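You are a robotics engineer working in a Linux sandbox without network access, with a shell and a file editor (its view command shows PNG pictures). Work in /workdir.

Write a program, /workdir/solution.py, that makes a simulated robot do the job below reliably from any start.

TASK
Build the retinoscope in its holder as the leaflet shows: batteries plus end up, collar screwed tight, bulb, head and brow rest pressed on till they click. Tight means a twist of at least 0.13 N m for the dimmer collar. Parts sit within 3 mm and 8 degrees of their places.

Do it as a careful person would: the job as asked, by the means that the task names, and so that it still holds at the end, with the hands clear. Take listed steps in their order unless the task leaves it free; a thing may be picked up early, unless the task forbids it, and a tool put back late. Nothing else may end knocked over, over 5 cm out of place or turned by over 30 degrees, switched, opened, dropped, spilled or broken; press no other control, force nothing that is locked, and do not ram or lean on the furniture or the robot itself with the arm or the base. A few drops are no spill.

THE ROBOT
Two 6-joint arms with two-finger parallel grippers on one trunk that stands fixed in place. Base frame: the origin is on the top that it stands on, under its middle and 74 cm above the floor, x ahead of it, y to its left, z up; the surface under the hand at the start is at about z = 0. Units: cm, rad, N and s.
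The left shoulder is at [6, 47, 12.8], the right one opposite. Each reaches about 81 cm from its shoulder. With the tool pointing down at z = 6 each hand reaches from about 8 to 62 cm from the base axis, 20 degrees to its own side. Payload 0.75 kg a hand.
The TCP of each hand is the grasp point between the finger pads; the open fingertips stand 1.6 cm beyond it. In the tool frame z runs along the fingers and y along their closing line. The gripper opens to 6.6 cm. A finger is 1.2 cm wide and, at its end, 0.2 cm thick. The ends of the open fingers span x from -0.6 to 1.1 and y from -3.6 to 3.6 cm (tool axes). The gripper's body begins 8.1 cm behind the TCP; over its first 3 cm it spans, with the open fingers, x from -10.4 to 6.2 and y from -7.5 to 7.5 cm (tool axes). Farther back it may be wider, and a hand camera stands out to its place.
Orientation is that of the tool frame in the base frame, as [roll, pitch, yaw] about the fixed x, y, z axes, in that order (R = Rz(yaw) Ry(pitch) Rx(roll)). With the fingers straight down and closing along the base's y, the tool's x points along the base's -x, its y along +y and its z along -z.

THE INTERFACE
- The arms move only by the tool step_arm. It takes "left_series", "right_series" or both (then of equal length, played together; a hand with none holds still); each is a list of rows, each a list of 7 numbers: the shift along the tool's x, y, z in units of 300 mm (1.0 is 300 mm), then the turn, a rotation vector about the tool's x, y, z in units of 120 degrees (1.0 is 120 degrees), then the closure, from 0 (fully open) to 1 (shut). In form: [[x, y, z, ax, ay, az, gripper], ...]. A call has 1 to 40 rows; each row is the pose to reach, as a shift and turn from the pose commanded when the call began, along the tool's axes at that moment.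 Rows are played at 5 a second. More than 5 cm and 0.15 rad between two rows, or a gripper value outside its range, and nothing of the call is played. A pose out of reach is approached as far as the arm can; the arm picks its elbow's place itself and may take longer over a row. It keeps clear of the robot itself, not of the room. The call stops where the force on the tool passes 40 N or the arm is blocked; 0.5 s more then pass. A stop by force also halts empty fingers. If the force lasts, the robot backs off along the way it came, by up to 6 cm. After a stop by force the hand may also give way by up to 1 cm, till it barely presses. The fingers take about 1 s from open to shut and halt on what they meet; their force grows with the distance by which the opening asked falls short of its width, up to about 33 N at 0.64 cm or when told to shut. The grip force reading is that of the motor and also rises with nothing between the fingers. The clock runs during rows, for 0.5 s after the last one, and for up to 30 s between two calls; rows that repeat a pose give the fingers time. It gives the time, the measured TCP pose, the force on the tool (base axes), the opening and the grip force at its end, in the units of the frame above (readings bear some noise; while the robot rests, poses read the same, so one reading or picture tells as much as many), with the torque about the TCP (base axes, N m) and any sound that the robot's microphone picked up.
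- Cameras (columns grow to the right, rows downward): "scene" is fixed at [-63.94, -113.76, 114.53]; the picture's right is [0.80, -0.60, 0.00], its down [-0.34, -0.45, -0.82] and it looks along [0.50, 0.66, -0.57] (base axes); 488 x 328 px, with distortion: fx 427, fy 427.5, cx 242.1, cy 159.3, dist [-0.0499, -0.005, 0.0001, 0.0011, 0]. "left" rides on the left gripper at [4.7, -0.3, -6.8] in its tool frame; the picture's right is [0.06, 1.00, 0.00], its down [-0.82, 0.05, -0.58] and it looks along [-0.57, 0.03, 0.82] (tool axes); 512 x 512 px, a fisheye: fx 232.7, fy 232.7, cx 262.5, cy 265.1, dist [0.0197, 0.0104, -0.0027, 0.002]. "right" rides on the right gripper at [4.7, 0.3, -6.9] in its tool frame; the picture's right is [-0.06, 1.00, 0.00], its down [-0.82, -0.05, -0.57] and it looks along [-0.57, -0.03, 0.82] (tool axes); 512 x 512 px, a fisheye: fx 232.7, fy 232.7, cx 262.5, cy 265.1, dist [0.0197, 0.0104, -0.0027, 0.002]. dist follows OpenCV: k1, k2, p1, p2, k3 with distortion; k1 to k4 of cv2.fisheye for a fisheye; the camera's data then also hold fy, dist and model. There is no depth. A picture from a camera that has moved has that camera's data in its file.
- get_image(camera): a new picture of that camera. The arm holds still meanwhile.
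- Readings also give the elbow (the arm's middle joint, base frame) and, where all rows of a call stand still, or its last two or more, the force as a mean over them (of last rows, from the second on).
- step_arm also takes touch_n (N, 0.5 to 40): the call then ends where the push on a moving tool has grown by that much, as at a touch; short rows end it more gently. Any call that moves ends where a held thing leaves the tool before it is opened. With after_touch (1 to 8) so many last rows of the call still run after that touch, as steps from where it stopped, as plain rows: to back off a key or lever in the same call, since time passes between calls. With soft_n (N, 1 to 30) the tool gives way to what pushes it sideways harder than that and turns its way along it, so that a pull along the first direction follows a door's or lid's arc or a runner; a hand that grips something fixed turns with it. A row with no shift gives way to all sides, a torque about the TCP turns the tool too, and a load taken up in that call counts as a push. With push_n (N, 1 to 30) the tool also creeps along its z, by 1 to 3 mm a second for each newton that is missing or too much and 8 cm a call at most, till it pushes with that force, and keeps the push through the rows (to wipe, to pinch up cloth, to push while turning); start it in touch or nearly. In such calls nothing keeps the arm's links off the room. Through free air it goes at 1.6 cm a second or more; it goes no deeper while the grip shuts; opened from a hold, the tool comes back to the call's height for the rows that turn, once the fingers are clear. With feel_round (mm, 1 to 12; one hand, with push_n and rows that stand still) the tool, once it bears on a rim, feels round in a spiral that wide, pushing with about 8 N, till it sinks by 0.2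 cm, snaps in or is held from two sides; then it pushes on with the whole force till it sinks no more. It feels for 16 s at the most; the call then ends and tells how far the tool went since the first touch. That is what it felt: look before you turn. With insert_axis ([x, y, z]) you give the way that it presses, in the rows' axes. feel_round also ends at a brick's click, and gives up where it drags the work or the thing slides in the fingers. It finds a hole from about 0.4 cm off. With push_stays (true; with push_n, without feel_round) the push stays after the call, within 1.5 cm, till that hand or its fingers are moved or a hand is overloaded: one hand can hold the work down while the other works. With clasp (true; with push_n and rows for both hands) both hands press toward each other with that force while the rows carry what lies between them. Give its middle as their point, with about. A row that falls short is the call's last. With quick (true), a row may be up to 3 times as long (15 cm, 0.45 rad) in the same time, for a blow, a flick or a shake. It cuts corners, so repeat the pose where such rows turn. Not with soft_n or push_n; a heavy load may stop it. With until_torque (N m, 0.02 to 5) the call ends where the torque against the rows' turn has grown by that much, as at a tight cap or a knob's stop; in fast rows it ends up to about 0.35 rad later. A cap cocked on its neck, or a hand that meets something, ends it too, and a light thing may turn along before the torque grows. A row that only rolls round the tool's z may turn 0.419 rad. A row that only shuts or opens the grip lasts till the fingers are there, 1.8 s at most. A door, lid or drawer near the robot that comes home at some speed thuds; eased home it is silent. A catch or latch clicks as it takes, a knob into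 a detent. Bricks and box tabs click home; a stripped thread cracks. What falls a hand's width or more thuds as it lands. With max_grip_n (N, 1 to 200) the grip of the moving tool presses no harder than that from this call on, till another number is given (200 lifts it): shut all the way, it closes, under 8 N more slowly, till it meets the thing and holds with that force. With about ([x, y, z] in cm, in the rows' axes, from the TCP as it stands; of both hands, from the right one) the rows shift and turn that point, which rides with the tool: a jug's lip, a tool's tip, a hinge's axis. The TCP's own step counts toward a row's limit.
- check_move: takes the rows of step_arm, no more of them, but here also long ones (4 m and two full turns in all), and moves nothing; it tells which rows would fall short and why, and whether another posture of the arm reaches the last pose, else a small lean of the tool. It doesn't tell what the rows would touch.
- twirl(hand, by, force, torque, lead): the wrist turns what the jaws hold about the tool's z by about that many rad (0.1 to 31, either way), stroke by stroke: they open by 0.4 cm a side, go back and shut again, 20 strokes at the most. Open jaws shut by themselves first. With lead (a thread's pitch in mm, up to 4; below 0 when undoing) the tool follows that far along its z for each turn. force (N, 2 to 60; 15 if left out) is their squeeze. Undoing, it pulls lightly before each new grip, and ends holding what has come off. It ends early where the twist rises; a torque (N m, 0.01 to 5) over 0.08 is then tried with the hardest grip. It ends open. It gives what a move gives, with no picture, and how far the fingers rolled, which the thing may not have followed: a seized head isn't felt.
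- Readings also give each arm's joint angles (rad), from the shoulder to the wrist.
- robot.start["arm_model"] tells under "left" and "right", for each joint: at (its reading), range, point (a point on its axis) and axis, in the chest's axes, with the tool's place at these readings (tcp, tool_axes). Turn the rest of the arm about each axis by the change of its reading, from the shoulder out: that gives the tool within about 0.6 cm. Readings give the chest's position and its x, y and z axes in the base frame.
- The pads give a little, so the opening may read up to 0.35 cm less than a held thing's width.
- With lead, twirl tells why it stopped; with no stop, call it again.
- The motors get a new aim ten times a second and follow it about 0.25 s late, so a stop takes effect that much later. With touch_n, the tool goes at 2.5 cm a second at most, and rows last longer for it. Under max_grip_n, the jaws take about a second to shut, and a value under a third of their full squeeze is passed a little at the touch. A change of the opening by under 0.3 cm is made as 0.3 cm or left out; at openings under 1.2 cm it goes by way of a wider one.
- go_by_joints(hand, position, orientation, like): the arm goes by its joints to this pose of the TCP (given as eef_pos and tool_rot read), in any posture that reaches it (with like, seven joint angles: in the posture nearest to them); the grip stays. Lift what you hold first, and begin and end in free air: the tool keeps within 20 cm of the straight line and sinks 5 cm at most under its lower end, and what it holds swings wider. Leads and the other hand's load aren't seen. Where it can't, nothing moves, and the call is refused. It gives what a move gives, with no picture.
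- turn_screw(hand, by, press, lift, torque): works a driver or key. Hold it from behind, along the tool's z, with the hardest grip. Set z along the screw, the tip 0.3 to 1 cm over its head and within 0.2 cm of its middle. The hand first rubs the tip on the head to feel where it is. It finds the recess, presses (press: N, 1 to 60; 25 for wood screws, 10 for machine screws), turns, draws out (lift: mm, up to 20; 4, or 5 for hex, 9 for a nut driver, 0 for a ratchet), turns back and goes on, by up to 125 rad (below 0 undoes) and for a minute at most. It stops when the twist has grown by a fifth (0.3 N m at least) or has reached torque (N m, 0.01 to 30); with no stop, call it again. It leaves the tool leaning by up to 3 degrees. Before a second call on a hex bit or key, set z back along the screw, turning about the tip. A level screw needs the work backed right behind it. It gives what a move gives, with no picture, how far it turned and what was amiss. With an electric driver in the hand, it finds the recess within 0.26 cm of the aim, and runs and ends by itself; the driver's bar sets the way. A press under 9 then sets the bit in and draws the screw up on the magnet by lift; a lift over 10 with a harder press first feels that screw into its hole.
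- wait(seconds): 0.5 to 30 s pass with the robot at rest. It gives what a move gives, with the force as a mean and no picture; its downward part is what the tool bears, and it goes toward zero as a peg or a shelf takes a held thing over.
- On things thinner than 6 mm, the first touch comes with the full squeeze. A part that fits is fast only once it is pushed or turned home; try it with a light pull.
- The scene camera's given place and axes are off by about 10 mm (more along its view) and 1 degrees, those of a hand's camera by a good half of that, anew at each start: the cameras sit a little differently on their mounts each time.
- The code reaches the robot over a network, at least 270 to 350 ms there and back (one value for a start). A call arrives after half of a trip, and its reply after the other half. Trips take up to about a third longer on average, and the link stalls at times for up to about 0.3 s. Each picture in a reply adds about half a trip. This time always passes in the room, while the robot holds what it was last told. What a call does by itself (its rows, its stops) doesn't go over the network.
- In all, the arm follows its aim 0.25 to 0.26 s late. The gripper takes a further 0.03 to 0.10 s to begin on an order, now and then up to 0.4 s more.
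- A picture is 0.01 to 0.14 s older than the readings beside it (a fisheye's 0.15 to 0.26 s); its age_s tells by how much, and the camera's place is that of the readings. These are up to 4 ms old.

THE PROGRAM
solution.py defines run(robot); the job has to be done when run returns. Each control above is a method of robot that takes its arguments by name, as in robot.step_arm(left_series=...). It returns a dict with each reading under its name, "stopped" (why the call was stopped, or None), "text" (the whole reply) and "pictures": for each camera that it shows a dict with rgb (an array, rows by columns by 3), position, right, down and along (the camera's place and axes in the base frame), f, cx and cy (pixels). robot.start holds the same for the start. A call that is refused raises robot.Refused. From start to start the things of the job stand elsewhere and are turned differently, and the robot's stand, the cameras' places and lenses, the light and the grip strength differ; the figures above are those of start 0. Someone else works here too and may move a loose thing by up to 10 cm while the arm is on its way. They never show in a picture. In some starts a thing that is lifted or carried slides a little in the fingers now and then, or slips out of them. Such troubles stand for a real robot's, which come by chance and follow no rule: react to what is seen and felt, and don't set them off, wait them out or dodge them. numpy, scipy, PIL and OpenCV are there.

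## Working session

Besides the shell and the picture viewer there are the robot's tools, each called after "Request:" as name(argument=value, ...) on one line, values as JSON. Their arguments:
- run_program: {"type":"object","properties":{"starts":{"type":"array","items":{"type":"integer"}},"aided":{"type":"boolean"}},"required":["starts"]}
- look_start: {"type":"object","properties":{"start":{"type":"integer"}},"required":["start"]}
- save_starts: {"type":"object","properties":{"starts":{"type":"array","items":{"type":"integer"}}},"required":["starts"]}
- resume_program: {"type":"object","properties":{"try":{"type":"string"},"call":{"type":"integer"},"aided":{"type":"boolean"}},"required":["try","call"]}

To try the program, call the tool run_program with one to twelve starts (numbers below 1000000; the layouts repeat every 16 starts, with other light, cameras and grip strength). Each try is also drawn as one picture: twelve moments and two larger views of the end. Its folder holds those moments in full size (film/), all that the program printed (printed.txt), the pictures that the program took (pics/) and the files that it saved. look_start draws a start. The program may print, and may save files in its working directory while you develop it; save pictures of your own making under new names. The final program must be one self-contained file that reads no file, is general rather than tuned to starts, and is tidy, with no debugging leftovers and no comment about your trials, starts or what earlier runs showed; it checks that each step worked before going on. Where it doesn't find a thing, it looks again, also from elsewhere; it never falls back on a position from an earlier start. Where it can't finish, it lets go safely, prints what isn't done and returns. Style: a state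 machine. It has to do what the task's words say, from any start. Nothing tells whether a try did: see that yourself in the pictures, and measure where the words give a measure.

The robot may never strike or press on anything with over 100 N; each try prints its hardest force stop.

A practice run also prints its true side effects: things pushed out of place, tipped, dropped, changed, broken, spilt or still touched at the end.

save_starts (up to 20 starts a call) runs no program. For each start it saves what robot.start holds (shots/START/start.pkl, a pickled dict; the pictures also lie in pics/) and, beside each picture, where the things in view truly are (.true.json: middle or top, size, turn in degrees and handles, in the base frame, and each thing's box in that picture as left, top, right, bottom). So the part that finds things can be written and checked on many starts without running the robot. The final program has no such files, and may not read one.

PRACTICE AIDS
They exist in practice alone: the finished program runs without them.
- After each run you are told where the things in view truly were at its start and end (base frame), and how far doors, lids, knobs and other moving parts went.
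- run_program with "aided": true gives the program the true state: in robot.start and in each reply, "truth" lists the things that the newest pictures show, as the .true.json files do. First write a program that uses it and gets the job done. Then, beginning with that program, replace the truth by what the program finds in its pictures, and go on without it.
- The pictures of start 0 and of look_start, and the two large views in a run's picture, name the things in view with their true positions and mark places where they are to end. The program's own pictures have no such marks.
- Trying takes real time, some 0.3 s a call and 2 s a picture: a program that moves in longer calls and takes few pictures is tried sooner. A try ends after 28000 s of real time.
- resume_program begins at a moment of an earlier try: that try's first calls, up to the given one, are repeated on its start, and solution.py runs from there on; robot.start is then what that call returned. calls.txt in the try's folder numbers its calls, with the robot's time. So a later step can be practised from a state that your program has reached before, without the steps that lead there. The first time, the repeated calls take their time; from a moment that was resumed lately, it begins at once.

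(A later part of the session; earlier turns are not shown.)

```bash
cd /workdir && cat src/d_hand.py src/e_plan.py
```

```text
# ---------------------------------------------------------------- arms

UPPER, FORE, HAND, OPEN = np.array([6.0, 0, 30]), 30.0, 19.97, 6.6
CROOK = np.arctan2(UPPER[0], UPPER[2])
GIVE = np.array([13, 6.3, 5.3, 27, 11, 0]) * 1e-3       # rad that a joint trails for each N m
DRAG = np.array([[0.07, 0.9, 0.85, 0.06, 0.17, 0],      # N m of friction, turning forward and back
                 [0.07, 1.8, 1.1, 0.06, 0.17, 0]])
FLAWS = np.r_[[0.03] * 6, 0.3, 0.25, 0.15, [0.005] * 3, [0.1] * 3, [0.004] * 3, 0.002, 0.005, 0.015, 0.015]


def dearth(value, least, ample):
    """A cost that is 0 where value is ample, 1 where it is the least allowed, and endless below that."""
    return np.where(value < least, np.inf, np.maximum((ample - value) / (ample - least), 0) ** 2)


def nudged(T, motion):
    return pose(T[:3, 3] + motion[:3], turn(motion[3:]) @ T[:3, :3])


class Hand:
    """One arm: its kinematics, the learnt errors of its readings, and what it holds."""

    def __init__(self, robot, name):
        self.robot, self.name = robot, name
        model = robot.start['arm_model'][name]
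        joints = [0, 1, 3, 4, 5, 6]
        self.shoulder = np.array(model['point'][1]) + robot.start['chest position']
        self.signs = np.ones(6) if name == 'right' else np.array([-1, 1, 1, -1, 1, -1.0])
        self.limits = np.array(model['range'])[joints]
        self.flaws, self.doubt = np.zeros(len(FLAWS)), np.diag(FLAWS ** 2)
        self.closure, self.load, self.hold, self.clicked = 0.0, None, None, False
        self.note(robot.start)
        self.nominal = inv(self.reading) @ View(robot.start['pictures'][name]).read
        self.mount = self.nominal

    def note(self, reply):
        """Take in the readings of a reply."""
        def value(key):
            return np.array(reply[f'{self.name}_{key}'], float)
        self.reading = pose(value('eef_pos'), Rotation.from_euler('xyz', value('tool_rot')).as_matrix())
        self.q = value('joint angles')[[0, 1, 3, 4, 5, 6]] * self.signs
        self.width, self.torque = float(value('gripper_width')), value('ft_torque')
        self.force = value('mean force' if f'{self.name}_mean force' in reply else 'contact_force')
        self.update()

    def update(self):
        self.T = self.true(self.reading, self.q)
        if self.load:
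            self.load.T = self.T @ self.hold

    def chain(self, q):
        """The joints' axes, a point on each, and the tool's pose."""
        A = turn(EZ * q[0])
        B, C = A @ turn(EY * q[1]), A @ turn(EY * (q[1] + q[2]))
        D = C @ turn(EZ * q[3])
        E = D @ turn(EY * q[4])
        elbow = self.shoulder + B @ UPPER
        wrist = elbow + FORE * C[:, 2]
        return (np.array([EZ, A[:, 1], A[:, 1], C[:, 2], D[:, 1], E[:, 2]]),
                np.array([self.shoulder, self.shoulder, elbow, wrist, wrist, wrist]),
                pose(wrist + HAND * E[:, 2], E @ turn(EZ * q[5])))

    def jacobian(self, q):
        axes, points, T = self.chain(q)
        return np.c_[cross(axes, T[:3, 3] - points), axes].T

    def solve(self, T):
        """The joint angles for poses as read, with the wrist bent forward; out of reach the elbow is straight."""
        w = T[..., :3, 3] - HAND * T[..., :3, 2] - self.shoulder
        upper, span = np.linalg.norm(UPPER), np.linalg.norm(w, axis=-1)
        bend = np.arccos(np.clip((span ** 2 - upper ** 2 - FORE ** 2) / (2 * upper * FORE), -1, 1))
        rise = np.arccos(w[..., 2] / span) - np.arctan2(FORE * np.sin(bend), upper + FORE * np.cos(bend))
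        waist = np.arctan2(w[..., 1], w[..., 0])
        x, y, z = np.moveaxis(T[..., :3, :3], -2, 0)
        c, s = np.cos(waist)[..., None], np.sin(waist)[..., None]
        x, y = c * x + s * y, c * y - s * x
        c, s = np.cos(rise + bend)[..., None], np.sin(rise + bend)[..., None]
        x, z = c * x - s * z, c * z + s * x
        return np.stack([waist, rise - CROOK, bend + CROOK, np.arctan2(y[..., 2], x[..., 2]),
                         np.arccos(np.clip(z[..., 2], -1, 1)), np.arctan2(z[..., 1], -z[..., 0])], -1)

    def strain(self, T):
        """How awkward poses are: near the end of the reach, a straight wrist or a joint's stop."""
        q = self.solve(T) - self.flaws[:6]
        room = np.minimum(q - self.limits[:, 0], self.limits[:, 1] - q).min(-1)
        return dearth(q[..., 2] - CROOK, 0.3, 0.65) + dearth(q[..., 4], 0.3, 0.65) + dearth(room, 0.12, 0.4) \
            + dearth(-abs(q[..., 3]), -2.3, -1.5)

    def flaw_basis(self, q):
        """How each kind of error in the arm shifts and turns the tool."""
        axes, points, T = self.chain(q)
        p, R, none = T[:3, 3], T[:3, :3], np.zeros((3, 3))
        J = np.c_[cross(axes, p - points), axes].T
        centres = np.array([(points[1] + points[2]) / 2, (points[2] + points[3]) / 2, points[3] + R @ [-1, 0, 6]])
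        sag = [0.08 * cross(-EZ, axes[j]) @ (centres[min(j, 3) - 1:] - points[j]).sum(0) for j in (1, 2, 3, 4)]
        return np.block([[J[:3], R, none, np.eye(3), cross(np.eye(3), p - self.shoulder).T, J[:3, 1:5] * sag],
                         [J[3:], none, R, none, np.eye(3), J[3:, 1:5] * sag]])

    def true(self, reading, q):
        return nudged(reading, self.flaw_basis(q) @ self.flaws)

    def joints(self, T):
        """The joint angles that truly bring the tool to T."""
        q = self.solve(T)
        for _ in range(3):
            q = self.solve(nudged(T, -self.flaw_basis(q) @ self.flaws))
        return q

    def lag(self):
        """How far each joint's aim is ahead of it, from the motors' torques."""
        axes, points, _ = self.chain(self.q)
        torques = np.r_[cross(axes[:3], points[3] - points[:3]) @ self.force / 100, axes[3:] @ self.torque]
        return -GIVE * torques

    def rows(self, path, ahead=True):
        """Rows that lead the joints along a path, each aim ahead of its joint by what friction takes."""
        start = self.solve(self.reading)
        lag, trail, rows = self.lag(), start.copy(), []
        aim = nudged(self.reading, self.jacobian(start) @ lag)
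        for q in path:
            if ahead:
                lag = np.where(q > trail + 0.0015, np.maximum(lag, GIVE * DRAG[0]), lag)
                lag = np.where(q < trail - 0.0015, np.minimum(lag, -GIVE * DRAG[1]), lag)
                trail = np.clip(trail, q - 0.0015, q + 0.0015)
            D = inv(aim) @ nudged(self.chain(q)[2], self.jacobian(q) @ lag)
            rows.append(np.r_[D[:3, 3] / 30, turn_vector(D[:3, :3]) / np.radians(120), self.closure].tolist())
        return rows

    def call(self, rows, **options):
        reply = self.robot.step_arm(**{self.name + '_series': rows}, **options)
        self.note(reply)
        self.clicked |= any(sound in str(reply.get('heard')) for sound in ('snap', 'click'))
        return reply

    def follow(self, path, rest=2, ahead=True, **options):
        """Go along a path of joint angles, and rest for some rows."""
        path = list(path) + [path[-1]] * rest
        while True:
            reply, path = self.call(self.rows(path[:40], ahead), **options), path[40:]
            if reply['stopped'] or not path:
                return reply

    def line(self, T, step=2.0):
        """The joint angles along a straight move."""
        length, twist = gap(self.T, T)
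        count = int(max(length / step, twist / (2.5 * step))) + 1
        return [self.joints(blend(self.T, T, (k + 1) / count)) for k in range(count)]

    def sweep(self, q0, q1, step=2.8):
        """The joint angles along a move by the joints, easing in and out."""
        poses = [self.chain(q0 + (q1 - q0) * s)[2] for s in np.linspace(0, 1, 9)]
        rate = max(max(d / step, a / (2.2 * step)) for d, a in map(gap, poses, poses[1:])) * 8
        count = int(max(rate, abs(q1 - q0).max() / 0.15)) + 1
        shares = np.cumsum([0.5] + [1] * (count - 1) + [0.5]) / count
        return [q0 + (q1 - q0) * s for s in shares]

    def move(self, T, step=2.0, **options):
        return self.follow(self.line(T, step), **options)

    def glide(self, T, step=0.25, **options):
        """Go on the way the hand was going, so that friction stays as it is and the move comes out exact."""
        return self.move(T, step, ahead=False, **options)

    def approach(self, T, back, point, within=0.07):
        """Come to T against the direction back, till that point of the tool is on the line of approach."""
        for start in (1.9, 1.5, 1.5, 1.5):
            self.move(shifted(T, (start + 0.7) * back), 0.9, rest=0)
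            for share in (start, 0.9, 0.4, 0):
                self.glide(shifted(T, share * back), 0.3, rest=1)
            if np.linalg.norm(cross(carry(self.T, point) - carry(T, point), back)) < within:
                break
            within += 0.015

    def bear(self, T, point, force, rows=3):
        """Aim for T, and so much farther as makes that point of the tool push down harder by force."""
        J, q = self.jacobian(self.q), self.solve(self.reading)
        torques = J.T @ np.r_[-EZ, cross(self.T[:3, :3] @ point, -EZ)] * force / 100
        change = GIVE * torques + self.joints(T) - self.joints(self.T)
        return self.follow([q + change * (k + 1) / rows for k in range(rows)], ahead=False)

    def relax(self):
        """Bring the aim back to where the tool is, so that it presses on nothing."""
        q, lag = self.solve(self.reading), self.lag()
        self.follow([q - lag * share for share in (0.25, 0.5, 0.75, 1)], ahead=False)

    def wiggle(self, T, point, degrees):
        """Bearing down lightly, slide that point of the tool to where T has it, twisting to and fro about it."""
        T = shifted(T, (carry(self.T, point) - carry(T, point)) * EZ)
        path = [turned(blend(self.T, T, min(k / 4, 1)), about(EZ, degrees * np.sin(k * np.pi / 4)), carry(T, point))
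                for k in range(1, 13)]
        self.follow([self.joints(P) for P in path], rest=1, ahead=False, push_n=2, insert_axis=(-self.T[2, :3]).tolist())

    def roll(self, by, step, **options):
        shares = np.minimum(np.arange(1, abs(by) / step + 3) * step / abs(by), 1)
        return self.call([[0] * 5 + [by * share / np.radians(120), self.closure] for share in shares], **options)

    def grip(self, width, force=200, rest=1):
        if width < OPEN or self.width < OPEN - 0.2:
            self.closure = float(np.clip(1 - width / OPEN, 0, 1))
            self.call([[0] * 6 + [self.closure]] * (1 + rest), max_grip_n=force)

    def picture(self):
        return self.robot.get_image(camera=self.name)['pictures'][self.name]

    def view(self, picture):
        view = View(picture)
        self.reading = view.read @ inv(self.nominal)
        self.update()
        view.T, view.blockers = self.T @ self.mount, fingers_at(self.T, self.width)
        view.hand, view.tool, view.basis = self, self.T, self.flaw_basis(self.q)
        return view


# ---------------------------------------------------------------- planning

# Where pads may bear on a part: from and to along its axis, and its width across y and x (one for a round place).
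GRIPS = {'handle': [(5.0, 10.8, (3.2,))], 'battery': [(2.0, 4.8, (2.6,))], 'sleeve': [(0.0, 3.0, (2.8,))],
         'collar': [(1.5, 3.0, (1.7,)), (0.0, 1.2, (3.84,))], 'bulb': [(1.0, 2.4, (1.16,))],
         'head': [(3.0, 6.8, (2.45, 3.0))], 'brow rest': [(0.7, 1.7, (1.4, 4.4))]}
# How a part may be put down to be taken anew, as turns about its x and y, and the risk that it then falls or rolls.
STANCES = {'handle': [(0, 0, 0), (0, 90, 0.5)], 'battery': [(0, 0, 0), (90, 0, 1.5)], 'sleeve': [(0, 0, 0), (90, 0, 1.5)],
           'collar': [(0, 0, 0), (120, 0, 2)], 'bulb': [(90, 0, 0)], 'brow rest': [(90, 0, 0), (-90, 0, 0), (0, 0, 4)],
           'head': [(92, 0, 0), (-90, 0, 0), (0, 90, 0), (0, -90, 0), (0, 0, 3)]}
STAGES = [(28, -3), (29, -14), (30, 8), (27, -25), (8, -4), (29, 18), (16, -32), (10, 18)]
HOVER, REGRASP, STUCK = 6.0, 2.5, 60.0

FINGER_SKIN = np.vstack([FINGERS[1][0].skin(0.55), FINGERS[1][1].skin(1.3)])
BULK_SKIN = np.vstack([s.skin(spacing) for s, spacing in zip(PALM + [LENS_BLOCK], (1.7, 2.4, 1.7, 1.3))])
TIP_SKIN = FINGER_SKIN[FINGER_SKIN[:, 2] > -0.5]
BULK_CORNERS = np.vstack([s.corners for s in PALM + [LENS_BLOCK]])


def finger_points(widths, points=FINGER_SKIN):
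    right = points + np.asarray(widths, float)[:, None, None] * EY / 2
    return np.concatenate([right, right * [1, -1, 1]], 1)


def raised(poses, height):
    poses = poses.copy()
    poses[..., 2, 3] += height
    return poses


def room_for(points, bodies, within=3.0):
    """For each set of points, how far it stays from the table and the bodies."""
    flat = points.reshape(-1, 3)
    return np.min([flat[:, 2]] + [b.distance(flat, within) for b in bodies], axis=0).reshape(points.shape[:-1]).min(-1)


def above_table(tools, widths):
    tips = spread(tools, finger_points(widths, FINGER_TIP[:4]))
    return (tips[..., 2].min(-1) > 0.05) & (spread(tools, BULK_CORNERS)[..., 2].min(-1) > 0.6)


def arm_points(hand, q):
    """Points along the middle of the upper arm and the forearm."""
    _, (shoulder, _, elbow, wrist, _, _), _ = hand.chain(q)
    s = np.linspace(0, 1, 9)[:, None]
    return np.vstack([shoulder + s * (elbow - shoulder), elbow + s * (wrist - elbow)])


def resting(kind, R, x, y, floor=0.0):
    """The part turned by R, with its middle over x, y, standing on floor."""
    body = Body(kind)
    middle = R @ body.middle
    return pose([x - middle[0], y - middle[1], floor - (body.corners @ R[2]).min()], R)


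def grasps(kind, T):
    """Tool poses in the part's frame that pinch it from above as it is at T, with their widths and costs."""
    upright = abs(T[2, 2]) > 0.9 and kind != 'brow rest'
    level = heading_of(T[2]) if abs(T[2, 2]) < 0.998 else 0.0
    poses, spans, costs = [np.zeros((0, 4, 4))], [], []
    for low, high, widths in GRIPS[kind]:
        heights = np.r_[np.linspace(high - 0.2, max(low + 0.3, high - 2.1), 4), [low + 0.8] * (high - low > 5)]
        depths = (0.3, 0.75, 1.1) if upright else (0.3, 0.7, 1.0, 1.15, 1.28, 1.4)
        height, depth = (a.reshape(-1, 1) for a in np.meshgrid(heights, depths))
        line = np.arange(low, high, 0.05)[:, None] * EZ
        for k, heading in enumerate(level + np.arange(0, 360, 15) if len(widths) == 1 else (0, 90, 180, 270)):
            for lean in range(-180, 180, 10 if upright else 5):
                R = tool_axes(heading, lean)
                if abs(T[2, :3] @ R[:, 1]) < (0.15 if len(widths) == 1 else 0.4) and T[2, :3] @ R[:, 2] < -0.62:
                    places = height * EZ - 0.33 * R[:, 0] - depth * R[:, 2]
                    x, _, z = np.moveaxis((line - places[:, None]) @ R, -1, 0)
                    contact = 0.05 * ((z < 1.55) & (z > -1.0) & (abs(x - 0.33) < 0.48 + 0.25 * (1.6 - z))).sum(1)
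                    poses.append(np.array([pose(p, R) for p in places]))
                    spans += [widths[k % len(widths)]] * len(places)
                    costs += list(1.5 * dearth(contact, 0.5, 1.9) + 0.2 * depth[:, 0])
    keep = np.isfinite(costs)
    return np.concatenate(poses)[keep], np.array(spans)[keep], np.array(costs)[keep]


class Leg:
    """One carry of a part by one hand: the grasps and goals that there are, and the best of them."""

    def __init__(self, hand, part, start, choices, goals, entry, others, tight):
        self.hand, self.part, self.start, self.goals, self.others = hand, part, start, goals, others
        self.final, self.held = entry > 0, hand.load is part and start is part.T
        self.play, self.least = (0.6, -0.08) if tight else (1.3, 0.05)
        poses, widths, costs = choices
        if not self.held:
            picks = start @ poses
            costs = costs + hand.strain(picks) + hand.strain(raised(picks, 4)) / 2 + 1.5 * (1 + picks[:, 2, 2])
            keep = np.isfinite(costs + hand.strain(picks @ pose([0, 0, -HOVER]))) & above_table(picks, widths)
            poses, widths, costs = poses[keep], widths[keep], costs[keep]
        self.poses, self.widths = poses, widths
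        places = goals @ poses[:, None]
        self.costs = costs[:, None] + hand.strain(places) + hand.strain(raised(places, entry + 2.5)) / 2
        self.costs += 4 * (1 + places[..., 2, 2]) + 0.6 * self.final * dearth(-places[..., 2, 0], -1.1, 0.3)
        self.costs[(abs(places[..., 2, 1]) > 0.2) | (places[..., 2, 2] > -0.3)] = np.inf
        self.cost = self.costs.min(initial=np.inf)

    def ends(self, grasps, goals):
        return np.concatenate([self.start @ self.poses[grasps], self.goals[goals] @ self.poses[grasps]])

    def tip_cost(self, grasps, goals):
        """What it costs that the fingertips come close to the part's own steps or to other things."""
        widths, tools = self.widths[grasps], self.ends(grasps, goals)
        own = spread(self.poses[grasps], finger_points(widths + 0.5, TIP_SKIN))
        own = Body(self.part.kind, pose()).distance(own.reshape(-1, 3), 0.3).reshape(len(grasps), -1).min(1)
        points = np.concatenate([finger_points(widths + play, TIP_SKIN) for play in (0, self.play)], 1)
        room = room_for(spread(tools, np.tile(points, (2, 1, 1))), self.others, 0.3).reshape(2, -1)
        return dearth(own, 0.1, 0.24) + dearth(room[0], self.least, 0.3), dearth(room[1], self.least, 0.3)

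    def hand_cost(self, grasps, goals):
        """What it costs that the rest of the hand and the arm come close to things, at the two ends and near them."""
        costs = []
        for tool, backs in zip(self.ends(grasps, goals), ((1.5, 3.5, HOVER), ())):
            fingers, arm = finger_points(self.widths[grasps] + self.play)[0], arm_points(self.hand, self.hand.solve(tool))
            way = np.array([raised(tool, 1.5), raised(tool, 4)] + [tool @ pose([0, 0, -back]) for back in backs])
            own = np.linalg.norm(carry(tool, PALM[2].corners)[:, None] - arm[9:], axis=-1).min()
            costs.append(dearth(room_for(carry(tool, fingers[fingers[:, 2] < -0.5]), self.others, 0.6), self.least + 0.1, 0.6)
                         + dearth(room_for(carry(tool, BULK_SKIN), self.others, 1.6), 0.6, 1.6)
                         + dearth(room_for(spread(way, np.vstack([fingers, BULK_SKIN])), self.others, 0.6).min(), self.least, 0.6)
                         + dearth(min(own, room_for(arm[3:], self.others, 7)), 4, 6))
        return costs

    def choose(self, bound):
        """Try the cheapest grasps against the things around, till the best one is known or costs more than bound."""
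        picked, placed = np.zeros(len(self.costs), int), np.zeros(self.costs.shape, int)
        for _ in range(120):
            if not self.cost < bound:
                break
            goals = self.costs.argmin(1)
            best = self.costs[np.arange(len(goals)), goals]
            order = np.argsort(best)[:(best < bound).sum()]
            level = placed[order, goals[order]]
            if level[0] == 2:
                self.grasp, self.width, self.goal = self.poses[order[0]], self.widths[order[0]], self.goals[goals[order[0]]]
                return self.cost
            batch, test = (order[:1], self.hand_cost) if level[0] else (order[level == 0][:250], self.tip_cost)
            at_start, at_goal = test(batch, goals[batch])
            at_start = np.where(self.held, 0, at_start)
            self.costs[batch] += np.where(picked[batch] <= level[0], at_start, 0)[:, None]
            self.costs[batch, goals[batch]] += at_goal
            picked[batch], placed[batch, goals[batch]] = np.maximum(picked[batch], level[0] + 1), level[0] + 1
            if level[0] and not np.isfinite(at_start):
                self.costs[(abs(self.poses - self.poses[batch]).max((1, 2)) < 0.5)
                           & (abs(self.poses - self.poses[batch])[:, :3, :3].max((1, 2)) < 0.01)] = np.inf
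            elif not level[0]:
                self.costs[batch[np.isinf(at_goal)]] = np.inf
                self.costs[batch] += np.where(placed[batch] == 0, at_goal[:, None], 0)
                placed[batch] = np.maximum(placed[batch], 1)
            self.cost = self.costs.min()
        return np.inf


def cheapest(legs, bound=STUCK):
    best = None
    for leg in sorted(legs, key=lambda leg: leg.cost):
        if leg.choose(bound) < bound:
            best, bound = leg, leg.cost
    return best


def stagings(part, others, hands):
    """Sets of poses in which the part could be put down on the bare table, with the risk of that."""
    def effort(spot):
        return sum(np.linalg.norm(hand.shoulder[:2] - spot) for hand in hands) / len(hands)

    for rx, ry, risk in STANCES[part.kind]:
        R = about(EX, rx) @ about(EY, ry)
        extent = np.linalg.norm(((part.corners - part.middle) @ R.T)[:, :2], axis=1).max()
        spots = [spot for spot in STAGES if min(b.distance(np.array([[*spot, 0.5]]), 9)[0] for b in others) > extent + 2]
        for (x, y), yaw in itertools.product(spots[:2] + sorted(spots[2:], key=effort)[:1],
                                             range(0, 360, 30 if rx or ry or part.kind in FOLDS else 360)):
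            yield twins(part.kind, resting(part.kind, about(EZ, yaw) @ R, x, y)), risk


def plan(hands, part, goals, entry, others, tight=False):
    """The next leg on the part's way to one of the goals: straight there, or to the table for a better grasp."""
    takers = [h for h in hands if h.load is part]
    if takers:
        choices = inv(takers[0].hold)[None], np.array([takers[0].width + 0.15]), np.zeros(1)
    else:
        takers, choices = hands, grasps(part.kind, part.T)
    best = cheapest([Leg(h, part, part.T, choices, goals, entry, others, tight) for h in takers])
    bound = best.cost if best else np.inf
    if bound < REGRASP + 1.5:
        return best
    options, known = [], {}
    for stage, risk in stagings(part, others, takers):
        firsts = [Leg(h, part, part.T, choices, stage, 0, others, tight) for h in takers]
        if np.isfinite(min(leg.cost for leg in firsts)):
            attitude = tuple(stage[0][2, :3].round(2))
            if attitude not in known:
                known[attitude] = grasps(part.kind, stage[0])
            seconds = [Leg(h, part, stage[0], known[attitude], goals, entry, others, False) for h in hands]
            stuck = STUCK + angle(stage[0][:3, 2], EZ)
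            least = risk + min(leg.cost for leg in firsts) / 2 + min(stuck, *(leg.cost for leg in seconds))
            options.append((least, len(options), risk, firsts, seconds, stuck))
    tried = 0
    for least, _, risk, firsts, seconds, stuck in sorted(options):
        if least + REGRASP > bound or bound < STUCK and tried > 5 or tried > 20:
            break
        first = cheapest(firsts)
        if first:
            second, tried = cheapest(seconds), tried + 1
            total = REGRASP + risk + first.cost / 2 + (second.cost if second else stuck)
            if total < bound:
                best, bound, first.then = first, total, second
    return best or (None if tight else plan(hands, part, goals, entry, others, True))
```

```bash
cd /workdir && cat src/f_cell.py
```

```text
# ---------------------------------------------------------------- the workplace

PARKS = {'left': pose([26, 30, 24], tool_axes(-45)), 'right': pose([27, -36, 24], tool_axes(30))}
COARSE_FINGER = np.vstack([s.skin(1.2) for s in FINGERS[1]])
SIGHTLINE = unit([-0.27, 0, 1])
OVERVIEWS = {'left': [(22, 8, -50, 15, 28), (18, 4, -115, 20, 30), (24, -4, -80, 25, 32)],
             'right': [(24, -8, 60, 15, 30), (14, -4, 100, 15, 31), (8, -18, 140, 5, 29), (14, -22, 20, 5, 29), (12, -22, -60, -5, 28)]}
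CONSPICUOUS = ('sleeve', 'battery', 'head', 'collar', 'handle', 'bulb', 'brow rest')
DRIFT = np.diag(np.r_[[0] * 9, [0.0015] * 3, [0.04] * 3, [0] * 7] ** 2)


class Trouble(Exception):
    """A step did not work."""


def share_of(body, views):
    """The share of the body's edges that these views showed in place."""
    return support([g for view in views for g in view.edges if g.body is body])[1]


class Cell:
    """The two hands, the things that are known to be around, and moves that keep clear of them."""

    def __init__(self, robot):
        self.robot = robot
        self.hands = [Hand(robot, 'left'), Hand(robot, 'right')]
        self.fixtures = [Body('mast', pose()), Body('leaflet', pose())]
        self.board = self.holder = None
        self.loose, self.stack = [], []
        self.unseen = 12.0      # the height up to which there may be things that are not known
        self.rng = np.random.default_rng(0)

    @property
    def marks(self):
        return [b for b in (self.board, self.holder) if b]

    @property
    def scene(self):
        return self.fixtures + self.marks + self.loose + self.stack

    def without(self, part):
        return [b for b in self.scene if b is not part]

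    def other(self, hand):
        return self.hands[hand is self.hands[0]]

    def rooms(self, hand, path, alone=False):
        """How far the hand, its load and its arm stay from everything else along a path."""
        tools = np.array([hand.true(hand.chain(q)[2], q) for q in path])
        points = [finger_points([hand.width], COARSE_FINGER)[0], BULK_SKIN]
        points += [carry(hand.hold, hand.load.corners[::3])] if hand.load else []
        arms, others = np.array([arm_points(hand, q) for q in path]), self.without(hand.load)
        far = self.other(hand)
        far = np.vstack([arm_points(far, far.q), carry(far.T, np.vstack([BULK_CORNERS, np.zeros(3)]))])
        near = np.concatenate([arms, spread(tools, np.vstack([BULK_CORNERS, np.zeros(3)]))], 1)
        apart = np.linalg.norm(near[:, :, None] - far, axis=-1).min((1, 2)) - 6 + 99 * alone
        own = np.linalg.norm(spread(tools, PALM[2].corners)[:, :, None] - arms[:, None, 9:], axis=-1).min((1, 2))
        points = spread(tools, np.vstack(points))
        return tools, np.min([room_for(points, others), points[..., 2].min(1) - self.unseen, apart, 3 * (own - 3.3),
                              room_for(arms[:, 3:], others, 7) - 3.5], axis=0)

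    def route(self, hand, q):
        """A path of joint angles to q that keeps clear of things."""
        lifts = sorted(((a, b) for a in (0, 0.12, 0.3, 0.55) for b in (0, 0.12, 0.3, 0.55)), key=sum)
        raise_arm = np.array([0, -1, 0, 0, 0.6, 0])
        detours = [[end + lift * raise_arm for end, lift in ((hand.q, a), (q, b)) if lift] for a, b in lifts]
        for _ in range(40):
            middle = (hand.q + q) / 2 + 0.4 * raise_arm + self.rng.normal(0, [0.35, 0.15, 0.25, 0.4, 0.3, 0.7])
            detours.append([hand.q + 0.15 * raise_arm, middle, q + 0.15 * raise_arm])
        best = (-np.inf, None)
        for vias in detours:
            vias = [np.clip(v, np.maximum(hand.limits[:, 0] + 0.1, [-9, -9, 0.5, -9, 0.3, -9]), hand.limits[:, 1] - 0.1)
                    for v in vias]
            stops = [hand.q] + vias + [q]
            path = [p for a, b in zip(stops, stops[1:]) for p in hand.sweep(a, b)]
            tools, rooms = self.rooms(hand, [hand.q] + path)
            wanted = np.min([rooms[k] - 0.3 + 0.25 * np.linalg.norm(tools[:, :3, 3] - tools[k, :3, 3], axis=1)
                             for k in (0, -1)] + [np.full(len(rooms), 2.5)], axis=0)
            if (rooms >= wanted).all():
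                return path
            best = max(best, (np.where(rooms < wanted, rooms, 9).min(), path), key=lambda b: b[0])
        if best[0] < 1.0:
            raise Trouble(f'no free way for the {hand.name} hand')
        return best[1]

    def travel(self, hand, T):
        far = self.other(hand)
        if gap(far.T, PARKS[far.name])[0] > 3 and gap(T, PARKS[hand.name])[0] > 3:
            self.travel(far, PARKS[far.name])
        if hand.follow(self.route(hand, hand.joints(T)))['stopped'] or gap(hand.T, T)[0] > 1.5:
            raise Trouble(f'the {hand.name} hand did not get to its place')

    def shoot(self, hand):
        view = hand.view(hand.picture())
        far = self.other(hand)
        view.blockers += [Body('palm', far.T, PALM + [LENS_BLOCK])] + [Body('palm', f.T, f.solids) for f in fingers_at(far.T, far.width)]
        return view

    def look(self, hand, bodies=(), beliefs=(), view=None):
        """Take a picture, and correct the arm's errors, its load's place and the beliefs about the bodies by it."""
        view, load = view or self.shoot(hand), [hand.load] * bool(hand.load)
        beliefs = list(beliefs) + [self.find_load(view) for _ in load]
        arm = Belief(hand.doubt + DRIFT).link([view] + view.blockers[:2] + load, hand.T[:3, 3], view.basis)
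        slid = loose([self.board], (0.04, 0.04, 1e-3), (0.01, 0.01, 0.2))
        view.edges = fit([view], load + list(bodies) + self.marks, self.scene, [arm, slid] + beliefs)
        held = hand.load.T if load else None
        hand.flaws, hand.doubt = hand.flaws + arm.moved, arm.doubt
        hand.update()
        if load:
            hand.hold = inv(hand.T) @ held
            hand.update()
        return view

    def find_load(self, view):
        """Put the held part where the view shows it, should it have slid or turned between the pads."""
        hand = view.hand
        part, R, pads = hand.load, hand.T[:3, :3], carry(hand.T, [0.33, 0, 0.8])
        before, scene = part.T, self.scene

        def pinched(shift, tilt):
            spread = np.diag(np.r_[shift, 0.03, shift, np.radians([0.4, tilt, 0.5])] ** 2)
            return Belief(spread).link([part], pads, np.kron(np.eye(2), R))

        def settled(T, shift, tilt):
            part.T = T
            found, share = support(fit([view], [part], scene, [pinched(shift, tilt)], (6, 3, 2)))
            return found * share, share, part.T

        first = settled(before, 0.15, 3)
        if first[1] < 0.42:
            along = part.axis * np.sign(-part.axis[2])
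            slides = [d * way for way in (along, -EZ) for d in (0.3, 0.6, 0.9, 1.3, 1.7, 2.2)] + [0 * EZ, -0.35 * along, -0.7 * along]
            tries = []
            for T in [turned(shifted(before, d), about(R[:, 1], a), pads) for d in slides for a in (0, -7, 7, -15, 15, -25, 25, -38, 38)]:
                part.T = T
                tries.append((promise(view, part, scene, 5), T))
            best = max((settled(T, 0.25, 5) for _, T in sorted(tries, key=lambda t: -t[0])[:4]), key=lambda t: t[0])
            if best[0] > 1.3 * first[0]:
                part.T = best[2]
                return pinched(0.3, 5)
        part.T = before
        return pinched(0.12, 2.5)

    def gaze(self, hand, point, heading, lean, distance):
        """The tool's pose from which the camera sees the point, clear of the fingers."""
        R = tool_axes(heading, lean)
        return pose(point - R @ (distance * SIGHTLINE + hand.mount[:3, 3]), R)

    def free(self, hand, T, room=2.2):
        return np.isfinite(hand.strain(T)) and self.rooms(hand, [hand.joints(T)], alone=True)[1][0] > room

    def survey(self, stray):
        """Look over the table with both hands, from places that stray so far from the usual ones."""
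        self.unseen, views = 12.0, []
        for hand in self.hands:
            pictures, widths = [], []
            for overview in OVERVIEWS[hand.name]:
                x, y, heading, lean, distance = overview + self.rng.normal(size=5) * stray * [5, 6, 20, 6, 0]
                places = (self.gaze(hand, np.array([x, y, 0]), heading, lean, distance + more) for more in range(0, 16, 3))
                T = next((T for T in places if self.free(hand, T)), None)
                if T is not None:
                    self.travel(hand, T)
                    hand.grip(OPEN)
                    views.append(self.look(hand) if self.holder else self.shoot(hand))
                    pictures, widths = pictures + [views[-1].picture], widths + [hand.width]
            if hand.mount is hand.nominal:
                hand.grip(3.0)
                hand.mount = find_mount(pictures + [hand.picture()], widths + [hand.width], hand.nominal)
                hand.grip(OPEN)
        if not self.holder or min(share_of(mark, views) for mark in self.marks) < 0.2:
            self.find_marks(views)
        self.unseen = 6.0
        return views

    def find_marks(self, views):
        for view in views:
            view.T = view.tool @ view.hand.mount
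        evidence = [Evidence(view, self.fixtures) for view in views]
        marks = [Body(kind, next(Search(kind, evidence, []).rough()), SHAPES[kind][:count]) for kind, count in (('board', 1), ('holder', 2))]
        arms = [Belief(hand.doubt) for hand in self.hands]
        for view in views:
            arms[self.hands.index(view.hand)].link([view] + view.blockers[:2], view.tool[:3, 3], view.basis)

        def level(mark):
            return loose([mark], (1.5, 1.5, 1e-3), (0.01, 0.01, 8))

        def together(reaches):
            return support(fit(views, marks, self.fixtures + marks, arms + [level(b) for b in marks], reaches))[0]

        together((32, 24, 16, 10, 6, 4))
        boards = [Body('board', marks[0].T @ pose(R=about(EZ, yaw))) for yaw in range(0, 360, 90)]
        marks[0] = max(boards, key=lambda b: np.prod(support(fit(views, [b], self.fixtures + [b], [level(b)], (5, 3)))))
        holders = []
        for yaw in (0, 90):
            marks[1] = Body('holder', marks[1].T @ pose(R=about(EZ, yaw)))
            holders.append((together((16, 10, 6, 4, 3)), marks[1]))
        marks[1] = max(holders, key=lambda h: h[0])[1]
        together((16, 10, 6, 4))
        shakes = [loose([view] + view.blockers[:2], 0.04, 0.1, view.tool[:3, 3]) for view in views]
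        groups = fit(views, marks, self.fixtures + marks, arms + shakes + [level(b) for b in marks], (5, 3, 2))
        if min(support([g for g in groups if g.body is mark])[1] for mark in marks) < 0.2:
            raise Trouble('the board and the holder are not both seen')
        if label_side(marks[1], views) < 0:
            marks[1].T = marks[1].T @ pose(R=about(EZ, 180))
        for hand, arm in zip(self.hands, arms):
            hand.flaws, hand.doubt = hand.flaws + arm.moved, arm.doubt
            hand.update()
        for part in self.stack:
            part.T = marks[1].T @ inv(self.holder.T) @ part.T
        self.board, self.holder = marks

    def find_parts(self, views, kinds):
        """Find these loose parts; a doubtful one waits till the plain ones no longer confuse the search."""
        self.loose, kinds = [], sorted(kinds, key=CONSPICUOUS.index)
        evidence = [Evidence(view, self.scene) for view in views]
        for least in (0.33, 0.22, 0.12):
            for kind in list(kinds):
                part = Search(kind, evidence, self.scene).best()
                if part.share > least and part.fill > 0.05:
                    kinds.remove(kind)
                    self.loose.append(part)
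                    for e in evidence:
                        e.add(part)

    def viewpoints(self, part):
        """A hand and two of its poses that show the part well from different sides."""
        options, points, others = [], carry(part.T, part.corners[::5]), self.without(part)
        for hand in self.hands:
            places = []
            for heading in range(0, 360, 24):
                for lean in (25, 10, -5):
                    for distance in (17, 21, 26):
                        T = self.gaze(hand, part.centre, heading, lean, distance + 0.3 * part.radius)
                        if self.free(hand, T):
                            way = points + np.linspace(0.05, 0.6, 12)[:, None, None] * (carry(T, hand.mount[:3, 3]) - points)
                            hidden = (room_for(np.swapaxes(way, 0, 1), others, 0.5) < 0).mean()
                            places.append((hand.strain(T) + 4 * hidden + (25 - lean) / 30 + (distance - 17) / 8, heading, T))
                            break
            parked = gap(hand.T, PARKS[hand.name])[0] < 3
            for (cost, heading, A), (more, other, B) in itertools.combinations(places, 2):
                apart = min(abs(wrap(heading - other)), 130)
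                options.append((cost + more + 0.3 * parked + 4 * (1 - apart / 130) ** 2, hand, [A, B]))
        if not options:
            raise Trouble(f'the {part.kind} cannot be looked at')
        _, hand, places = min(options, key=lambda option: option[0])
        return hand, sorted(places, key=lambda T: abs(hand.joints(T) - hand.q).max())

    def look_round(self, part):
        """Two close views of the part's place."""
        hand, places = self.viewpoints(part)
        views = []
        for T in places:
            self.travel(hand, T)
            hand.grip(OPEN)
            views.append(self.look(hand))
        return views

    def inspect(self, part):
        """Find the part anew from close by; it may have been moved."""
        views, others = self.look_round(part), self.without(part)
        found = Search(part.kind, [Evidence(view, others) for view in views], others).best(part.centre)
        if found.share < 0.19 or found.fill < 0.1:
            return None
        if found.kind == 'brow rest':
            find_tab(found, views, others)
        part.T, part.share, part.fill = found.T, found.share, found.fill
        return views

    def missing(self, views, parts):
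        """Those of the parts that the views should show well and do not."""
        gone = []
        for part in parts:
            twin = Body(part.kind, part.T)
            groups = fit(views, [twin], self.without(part) + [twin], [loose([twin], 0.25, 3)], (6, 3))
            found, share = support(groups)
            part.seen = (found, share)
            if share < 0.12 and sum(g.weights.sum() for g in groups) > 30:
                gone.append(part)
        return gone
```

```bash
cd /workdir && cat src/g_job.py
```

```text
# ---------------------------------------------------------------- the job

ORDER = ('handle', 'battery', 'battery', 'collar', 'bulb', 'sleeve', 'head', 'brow rest')
# The height of a part's foot above the table: where it is let go, where it meets the rim, and where it is free.
SEATS = {'handle': (1.2, 3.4, 3.4), 'battery': (9.8, 12.0, 12.0), 'collar': (11.4, 12.0, 12.0), 'bulb': (13.1, 14.1, 14.1),
         'sleeve': (12.5, 14.1, 16.3), 'head': (14.2, 15.5, 16.3), 'brow rest': (20.4, 21.0, 21.0)}
# For a part that clicks: the push that a grip bears, and the height on it and the opening at which fingertips press it.
CLICKS = {'bulb': (24, 2.4, 0.0), 'head': (10, 6.8, 1.7), 'brow rest': (10, 1.8, 1.7)}
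COLLAR_TIGHT, BATTERY_TOP = 11.1, 11.7
TIGHT = 0.26            # N m as read, which leaves well over 0.13 N m beyond the wrist's friction
FINGERTIP = np.array([0.36, 0, 1.6])
PATIENCE = 14           # setbacks with one part before the job is given up


class Job(Cell):
    """The state machine: each state does its work, checks it, and returns the next state."""

    def __init__(self, robot):
        super().__init__(robot)
        self.todo, self.setbacks, self.surveys = list(ORDER), 0, 0
        self.part = self.leg = self.goal = None
        self.mounted = False    # whether the part was last known to be on the instrument

    @property
    def kind(self):
        return self.todo[0]

    @property
    def hand(self):
        return self.leg.hand

    def work(self):
        state = self.search
        while state and self.setbacks < PATIENCE:
            try:
                state = state()
            except (Trouble, self.robot.Refused) as trouble:
                state = self.setback(trouble, self.recover)

    def setback(self, why, state):
        print(f'{self.kind}: {why}')
        self.setbacks += 1
        return state

    # States that find and fetch a part.

    def search(self):
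        views = self.survey(stray=min(self.surveys, 1.5))
        self.surveys += 1
        self.find_parts(views, self.todo)
        if any(b.kind == self.kind for b in self.loose):
            self.mounted = False
            return self.locate
        return self.setback('not seen on the table', self.check if self.mounted else self.search)

    def locate(self):
        candidates = [b for b in self.loose if b.kind == self.kind]
        if not candidates:
            return self.search
        self.part = candidates[self.setbacks // 3 % len(candidates)] if self.part not in candidates or self.setbacks > 2 else self.part
        before = self.part.centre
        views = self.inspect(self.part)
        if views is None:
            return self.setback('not where it was', self.search)
        if self.surveys < 2 and self.missing(views, [b for b in self.loose if b is not self.part]):
            return self.setback('another part has been moved', self.search)
        return self.locate if np.linalg.norm(self.part.centre - before) > 4 and self.part.share < 0.3 else self.pick

    def pick(self):
        part = self.part
        self.leg = self.choose_leg()
        hand, leg = self.hand, self.leg
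        self.travel(hand, part.T @ leg.grasp @ pose([0, 0, -HOVER]))
        hand.grip(leg.width + leg.play)
        before = part.T
        view = self.look(hand, [part], [loose([part], (0.3, 0.3, 0.02), (0.5, 0.5, 4))])
        if share_of(part, [view]) < 0.12 or gap(before, part.T)[0] > 1:
            part.T = before
            return self.setback('not where it was', self.check if self.mounted else self.locate)
        if self.surveys < 2 and self.missing([view], [b for b in self.loose if b is not part]):
            return self.setback('another part has been moved', self.search)
        T = part.T @ leg.grasp
        hand.approach(T @ pose([0, 0, -0.8]), -T[:3, 2], [0, 0, 1.0], min(0.12, leg.play / 8))
        if hand.glide(T)['stopped'] or gap(hand.T, T)[0] > 0.6:
            raise Trouble('the fingers did not get round it')
        hand.grip(0, rest=5)
        hand.load, hand.hold = part, self.pinched(inv(hand.T) @ part.T)
        self.hold_on()
        self.mounted = False
        lift = SEATS[self.kind][2] + 1.5 - part.T[2, 3] if part.T[2, 3] > 9 else 0
        hand.move(shifted(hand.T, 2.2 * EZ), 0.6, rest=0)
        hand.move(shifted(hand.T, max(2.0, lift - 2.2) * EZ), 1.2)
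        return self.carry

    def carry(self):
        hand, part = self.hand, self.part
        for arrived in (False, True, True):
            self.hold_on()
            view = self.look_at_stack(hand) if arrived else self.look(hand)
            if share_of(part, [view]) < 0.06:
                raise Trouble('not seen between the fingers')
            distance, twist = min(gap(inv(self.leg.grasp), T) for T in twins(part.kind, hand.hold, 72))
            if distance > 0.35 or twist > 7:
                self.leg = self.choose_leg()
            elif arrived:
                break
            height = SEATS[self.kind][2] - SEATS[self.kind][0] + 2.0 if self.leg.final else 3.0
            self.travel(hand, shifted(self.leg.goal, height * EZ) @ self.leg.grasp)
        return self.insert if self.leg.final else self.set_down

    def set_down(self):
        hand, part = self.hand, self.part
        goal = self.as_held(self.leg.goal)
        hand.approach(shifted(goal, 0.5 * EZ) @ inv(hand.hold), EZ, hand.hold[:3, 3], 0.3)
        hand.glide(shifted(goal, -0.15 * EZ) @ inv(hand.hold), 0.15)
        self.release()
        part.T = goal
        return self.locate

    # States that put it in its place.

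    def insert(self):
        hand, part = self.hand, self.part
        home, rim, free = SEATS[self.kind]
        deep = rim - min(0.8, 0.45 * (rim - home))
        hand.clicked = False
        for twist in (0, 0, 20, -20) if self.kind == 'handle' else (0, 0, 0):
            self.goal = self.aimed(twist)

            def at_height(z, aside=0 * EZ):
                return shifted(self.goal, (z - home) * EZ + aside) @ inv(hand.hold)

            hand.approach(at_height(free + 0.5), EZ, hand.hold[:3, 3], 0.1)
            self.hold_on()
            self.mounted = True
            if free > rim:
                hand.glide(at_height(rim + 0.4), 0.3)
            hand.glide(at_height(rim - 0.7), 0.15)
            for k, radius in enumerate((0, 0, 0.1, 0.1, 0.15, 0.15, 0.2, 0.25)):
                if self.height() < deep - 0.1 or not self.holds(hand):
                    break
                hand.wiggle(at_height(rim, radius * about(EZ, 137 * k) @ EX), hand.hold[:3, 3], 4 if self.kind == 'brow rest' else 9)
            if home + 0.3 < self.height() < deep:
                hand.glide(shifted(hand.T, (home - 0.2 - self.height()) * EZ), 0.25)
            self.hold_on()
            self.look_at_stack(hand, lean=1.5)
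            if hand.clicked or self.height() < deep:
                if self.kind in CLICKS:
                    self.push_home(hand, hand.hold[:3, 3], CLICKS[self.kind][0])
                self.release()
                return self.check
            hand.relax()
            hand.move(shifted(hand.T, (free + 2 - self.height()) * EZ), 0.7)
            self.hold_on()
            self.mounted = False
            self.look_at_stack(hand)
        raise Trouble('it does not go in')

    def check(self):
        """See where the part has ended up on the instrument."""
        part, (home, rim, _) = self.part, SEATS[self.kind]
        self.loose += [part] * (part not in self.loose)
        part.T = self.goal
        views = self.look_round(part)
        if self.kind == 'battery' and not self.sticks_out(part, views):
            return self.count_batteries(views)
        if self.find_mounted(part, views) < 0.14:
            return self.setback('not seen on the instrument', self.search)
        aside = np.linalg.norm(part.T[:2, 3] - self.holder.T[:2, 3])
        if self.kind == 'battery' or self.height() > home + 0.55 * (rim - home) or angle(part.axis, EZ) > 9 or aside > 0.7:
            return self.setback('not in its place', self.pick)
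        if self.kind in CLICKS and not any(hand.clicked for hand in self.hands):
            return self.press
        return self.screw if self.kind == 'collar' else self.advance

    def count_batteries(self, views):
        self.loose.remove(self.part)
        if self.battery_shows(views):
            self.todo = [kind for kind in self.todo if kind != 'battery']
        elif self.todo[1] == 'battery':
            self.todo.pop(0)
        else:
            return self.setback('the handle is not full', self.search)
        return self.begin()

    def screw(self):
        collar = self.part
        hand, R = self.from_above(collar.T[:3, 3] + 1.2 * EZ, range(0, 360, 10), leans=(0,), roll=-1.7)
        self.travel(hand, pose(collar.T[:3, 3] + 7 * EZ, R))
        hand.grip(5.2)
        self.look_at_stack(hand, collar)
        T, tight = pose(collar.T[:3, 3] + 1.1 * EZ, R), False
        for stroke in range(12):
            if stroke == 0 or gap(hand.T, T)[0] > 0.25:
                hand.approach(T, EZ, np.zeros(3), 0.1)
            hand.grip(0, 8, rest=5)
            if abs(hand.width - 3.65) > 0.4:
                raise Trouble('the fingers missed the collar')
            tight = hand.roll(3.4, 0.15, until_torque=0.07)['stopped'] and self.wring(hand)
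            hand.grip(5.2, rest=3)
            if tight:
                break
            hand.roll(hand.joints(T)[5] - hand.q[5], 0.4)
        hand.move(shifted(hand.T, 6 * EZ))
        if not tight:
            return self.setback('it does not get tight', self.pick)
        return self.advance

    def press(self):
        part, (_, height, opening) = self.part, CLICKS[self.kind]
        headings = heading_of(part.T[:3, 1]) + np.arange(0, 360, 180 if part.kind in FOLDS else 15)
        hand, R = self.from_above(carry(part.T, height * EZ) + 1.6 * EZ, headings, leans=(0, 8, -8, 16, -16, 25, -25))
        tip = FINGERTIP - 0.53 * EX * np.sign(np.round(R[2, 0], 2))

        def over(gap_left):
            return pose(carry(part.T, height * EZ) + gap_left * EZ - R @ tip, R)

        self.travel(hand, over(4.5))
        hand.grip(opening or 1.6)
        self.look_at_stack(hand, part)
        hand.approach(over(0.45), EZ, tip)
        if not opening:
            hand.glide(over(0.2), 0.15)
            hand.grip(0, 8, rest=4)
        hand.glide(over(-0.3), 0.15)
        hand.clicked = False
        self.push_home(hand, tip, 36, shove=self.setbacks > 0)
        hand.grip(1.7)
        hand.move(shifted(hand.T, 4.5 * EZ), 0.8)
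        return self.check if hand.clicked else self.setback('no click', self.check)

    def advance(self):
        home = COLLAR_TIGHT if self.kind == 'collar' else SEATS[self.kind][0]
        self.part.T = shifted(self.part.T, (home - self.height()) * EZ)
        self.loose.remove(self.part)
        self.stack.append(self.part)
        self.todo.pop(0)
        return self.begin()

    def begin(self):
        self.setbacks, self.surveys, self.mounted = 0, 0, False
        for hand in self.hands:
            hand.clicked = False
        return self.locate if self.todo else None

    def recover(self):
        """Get the hands free: lay down what is still held, let go and draw back."""
        for hand in self.hands:
            hand.relax()
            if hand.load and self.holds(hand):
                hand.move(shifted(hand.T, 3 * EZ), 0.8)
                leg = plan([hand], hand.load, np.zeros((0, 4, 4)), 1, self.without(hand.load))
                if leg and self.holds(hand):
                    self.leg, self.mounted = leg, False
                    self.travel(hand, shifted(leg.goal, 3 * EZ) @ leg.grasp)
                    return self.set_down
            if hand.T[2, 3] < 12 or hand.load or hand.closure > 0:
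                hand.load = None
                hand.grip(min(hand.width + 1.2, OPEN), rest=3)
                hand.move(shifted(hand.T, 5 * EZ), 0.8)
        return self.check if self.mounted else self.search

    def leave(self):
        """Let go, take the hands away, and tell what is not done."""
        for hand in self.hands:
            try:
                if hand.load:
                    self.release()
                self.travel(hand, PARKS[hand.name])
                hand.grip(OPEN)
            except (Trouble, self.robot.Refused) as trouble:
                print(trouble)
        print('Not done: ' + ', '.join(self.todo) if self.todo else 'The retinoscope is built.')

    # What the states share.

    def choose_leg(self):
        home, _, free = SEATS[self.kind]
        facing = self.stack[-1] if self.kind == 'brow rest' else self.holder
        goal = pose([*self.holder.T[:2, 3], home], about(EZ, heading_of(facing.T[:3, 0])))
        leg = plan(self.hands, self.part, twins(self.kind, goal), free - home, self.without(self.part))
        if leg is None:
            raise Trouble('no way to take it')
        return leg

    def pinched(self, hold):
        """The part's pose in the tool, once the pads have centred it and turned it square to them."""
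        part = self.part
        if part.kind in ('head', 'brow rest'):
            normal = max((sign * hold[:3, k] for sign in (1, -1) for k in (0, 1)), key=lambda n: n[1])
            R = swing(normal, EY)
        else:
            R = swing(hold[:3, 2], hold[:3, 2] * [1, 0, 1])
        hold = turned(hold, R, FINGERTIP / 2)
        return shifted(hold, -EY * carry(hold, part.middle)[1])

    def holds(self, hand):
        return -0.5 < hand.width - self.leg.width < 0.35

    def hold_on(self):
        if not self.holds(self.hand):
            raise Trouble('not held as it should be')

    def as_held(self, goal):
        """The goal, turned about its axis so that the hand comes to it as planned."""
        if self.kind in ('head', 'brow rest'):
            return goal
        tool = (goal @ self.leg.grasp)[:3, :3]
        return min(twins(self.kind, goal, 360), key=lambda T: abs(T[:3, :3] @ self.hand.hold[:3, :3].T - tool).sum())

    def aimed(self, twist):
        """The goal on the axis of the instrument as last seen."""
        goal = self.as_held(self.leg.goal)
        R = about(EZ, twist) @ goal[:3, :3]
        if self.kind == 'brow rest':
            R = about(EZ, wrap(heading_of(self.stack[-1].T[:3, 0]) - heading_of(R[:, 0]), 180)) @ R
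        return self.aimed_at(R)

    def aimed_at(self, R):
        if not self.stack:
            return pose([*self.holder.T[:2, 3], SEATS['handle'][0]], R)
        return pose(carry(self.stack[0].T, (SEATS[self.kind][0] - SEATS['handle'][0]) * EZ), R)

    def height(self):
        """How high the part's foot is, measured from the handle's foot once that is in its seat."""
        return self.part.T[2, 3] - (self.stack[0].T[2, 3] - SEATS['handle'][0] if self.stack else 0)

    def upright_stack(self, parts, lean):
        """Stand the parts on the holder's axis; tells the belief that they may lean a little as one."""
        rise = self.part.T[2, 3] - self.height()
        for part in parts:
            part.T = pose([*self.holder.T[:2, 3], part.T[2, 3] - rise], swing(part.axis, EZ) @ part.T[:3, :3])
        return [loose(parts, (0.02, 0.02, 0.12), (lean, lean, 1), parts[0].T[:3, 3])] if parts else []

    def look_at_stack(self, hand, top=None, lean=0.6):
        """Look at the instrument; top is a part that sits on it."""
        parts = self.stack + [top] * bool(top)
        return self.look(hand, parts[::-1], self.upright_stack(parts, lean))

    def find_mounted(self, part, views):
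        """Fit the part to the views, at or above its goal; tells the share of its edges that show."""
        scene, tries, (home, _, free) = self.scene, [], SEATS[part.kind]
        beliefs = self.upright_stack(self.stack, 0.6)
        if beliefs:
            fit(views, self.stack, scene, beliefs)
        goal = self.aimed_at(self.goal[:3, :3])
        for rise in np.arange(-1.8 * (part.kind == 'battery'), free - home + 1, 0.3):
            part.T = shifted(goal, rise * EZ)
            tries.append((sum(promise(view, part, scene, 4) for view in views), part.T))
        part.T = max(tries, key=lambda t: t[0])[1]
        return support(fit(views, [part], scene, [loose([part], 0.25, 4)], (8, 4, 2)))[1]

    def sticks_out(self, battery, views):
        """Whether a battery's colours show above the handle."""
        others = self.without(battery)
        poses = np.array([pose([*self.holder.T[:2, 3], z]) for z in np.arange(7.8, 12.1, 0.4)])
        gains, pixels = Search('battery', [Evidence(view, others) for view in views], others).scores(poses)
        self.fills = gains / (pixels + 50)
        return self.fills.max() > 0.25

    def battery_shows(self, views):
        """Whether a battery's bright top fills the handle's mouth."""
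        points = layer(np.vstack([circle(r) for r in (0.4, 0.6, 0.8)]) + self.holder.T[:2, 3], BATTERY_TOP)
        self.light = [np.percentile(view.sample(view.rgb, view.project(points)[None]).mean(-1), 30) for view in views]
        return min(self.light) > 95

    def from_above(self, point, headings, leans, roll=None):
        """The hand and the axes of its tool that come down on the point with most ease."""
        options = []
        for hand, heading, lean in itertools.product(self.hands, headings, leans):
            T = pose(point, tool_axes(heading, lean))
            cost = hand.strain(T) + hand.strain(shifted(T, 5 * EZ)) + abs(lean) / 6
            options.append((cost + (0 if roll is None else 3 * abs(hand.solve(T)[5] - roll)), hand, T))
        for cost, hand, T in sorted(options, key=lambda option: option[0]):
            if np.isfinite(cost) and self.free(hand, shifted(T, 6 * EZ), 1.5):
                return hand, T[:3, :3]
        raise Trouble('no hand reaches it from above')

    def wring(self, hand):
        """Turn on with the hardest grip, in small steps; tells whether the twist got to be tight."""
        hand.grip(0, rest=5)
        for _ in range(30):
            hand.roll(0.02, 0.02)
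            if hand.torque[2] > TIGHT:
                return True
        return False

    def push_home(self, hand, point, most, shove=False):
        """Push that point of the tool down the holder's axis, ever harder, till it clicks or slides; then ease off."""
        R, height = hand.T[:3, :3], carry(hand.T, point)[2]
        for _ in range(16):
            now = carry(hand.T, point)
            if hand.clicked or now[2] < height - 0.8:
                break
            T = turned(hand.T, turn(0.6 * turn_vector(R @ hand.T[:3, :3].T)), now)
            T = shifted(T, 0.6 * (self.holder.T[:3, 3] - now) * [1, 1, 0])
            if hand.force[2] > most:
                if shove:
                    hand.bear(T, point, 18, rows=2)
                break
            if hand.bear(T, point, 4)['stopped']:
                break
        hand.relax()

    def release(self):
        """Open, and rise till the fingertips are above the part."""
        hand, part = self.hand, self.part
        hand.relax()
        hand.load = None
        hand.grip(hand.width + self.leg.play + 0.2, rest=3)
        rise = carry(part.T, part.corners)[:, 2].max() - carry(hand.T, FINGERTIP)[2] + 2.0
        hand.move(shifted(hand.T, 1.5 * EZ), 0.7, rest=0)
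        hand.move(shifted(hand.T, max(rise - 1.5, 2.5) * EZ), 1.5)


def run(robot):
    job = Job(robot)
    job.work()
    job.leave()
```

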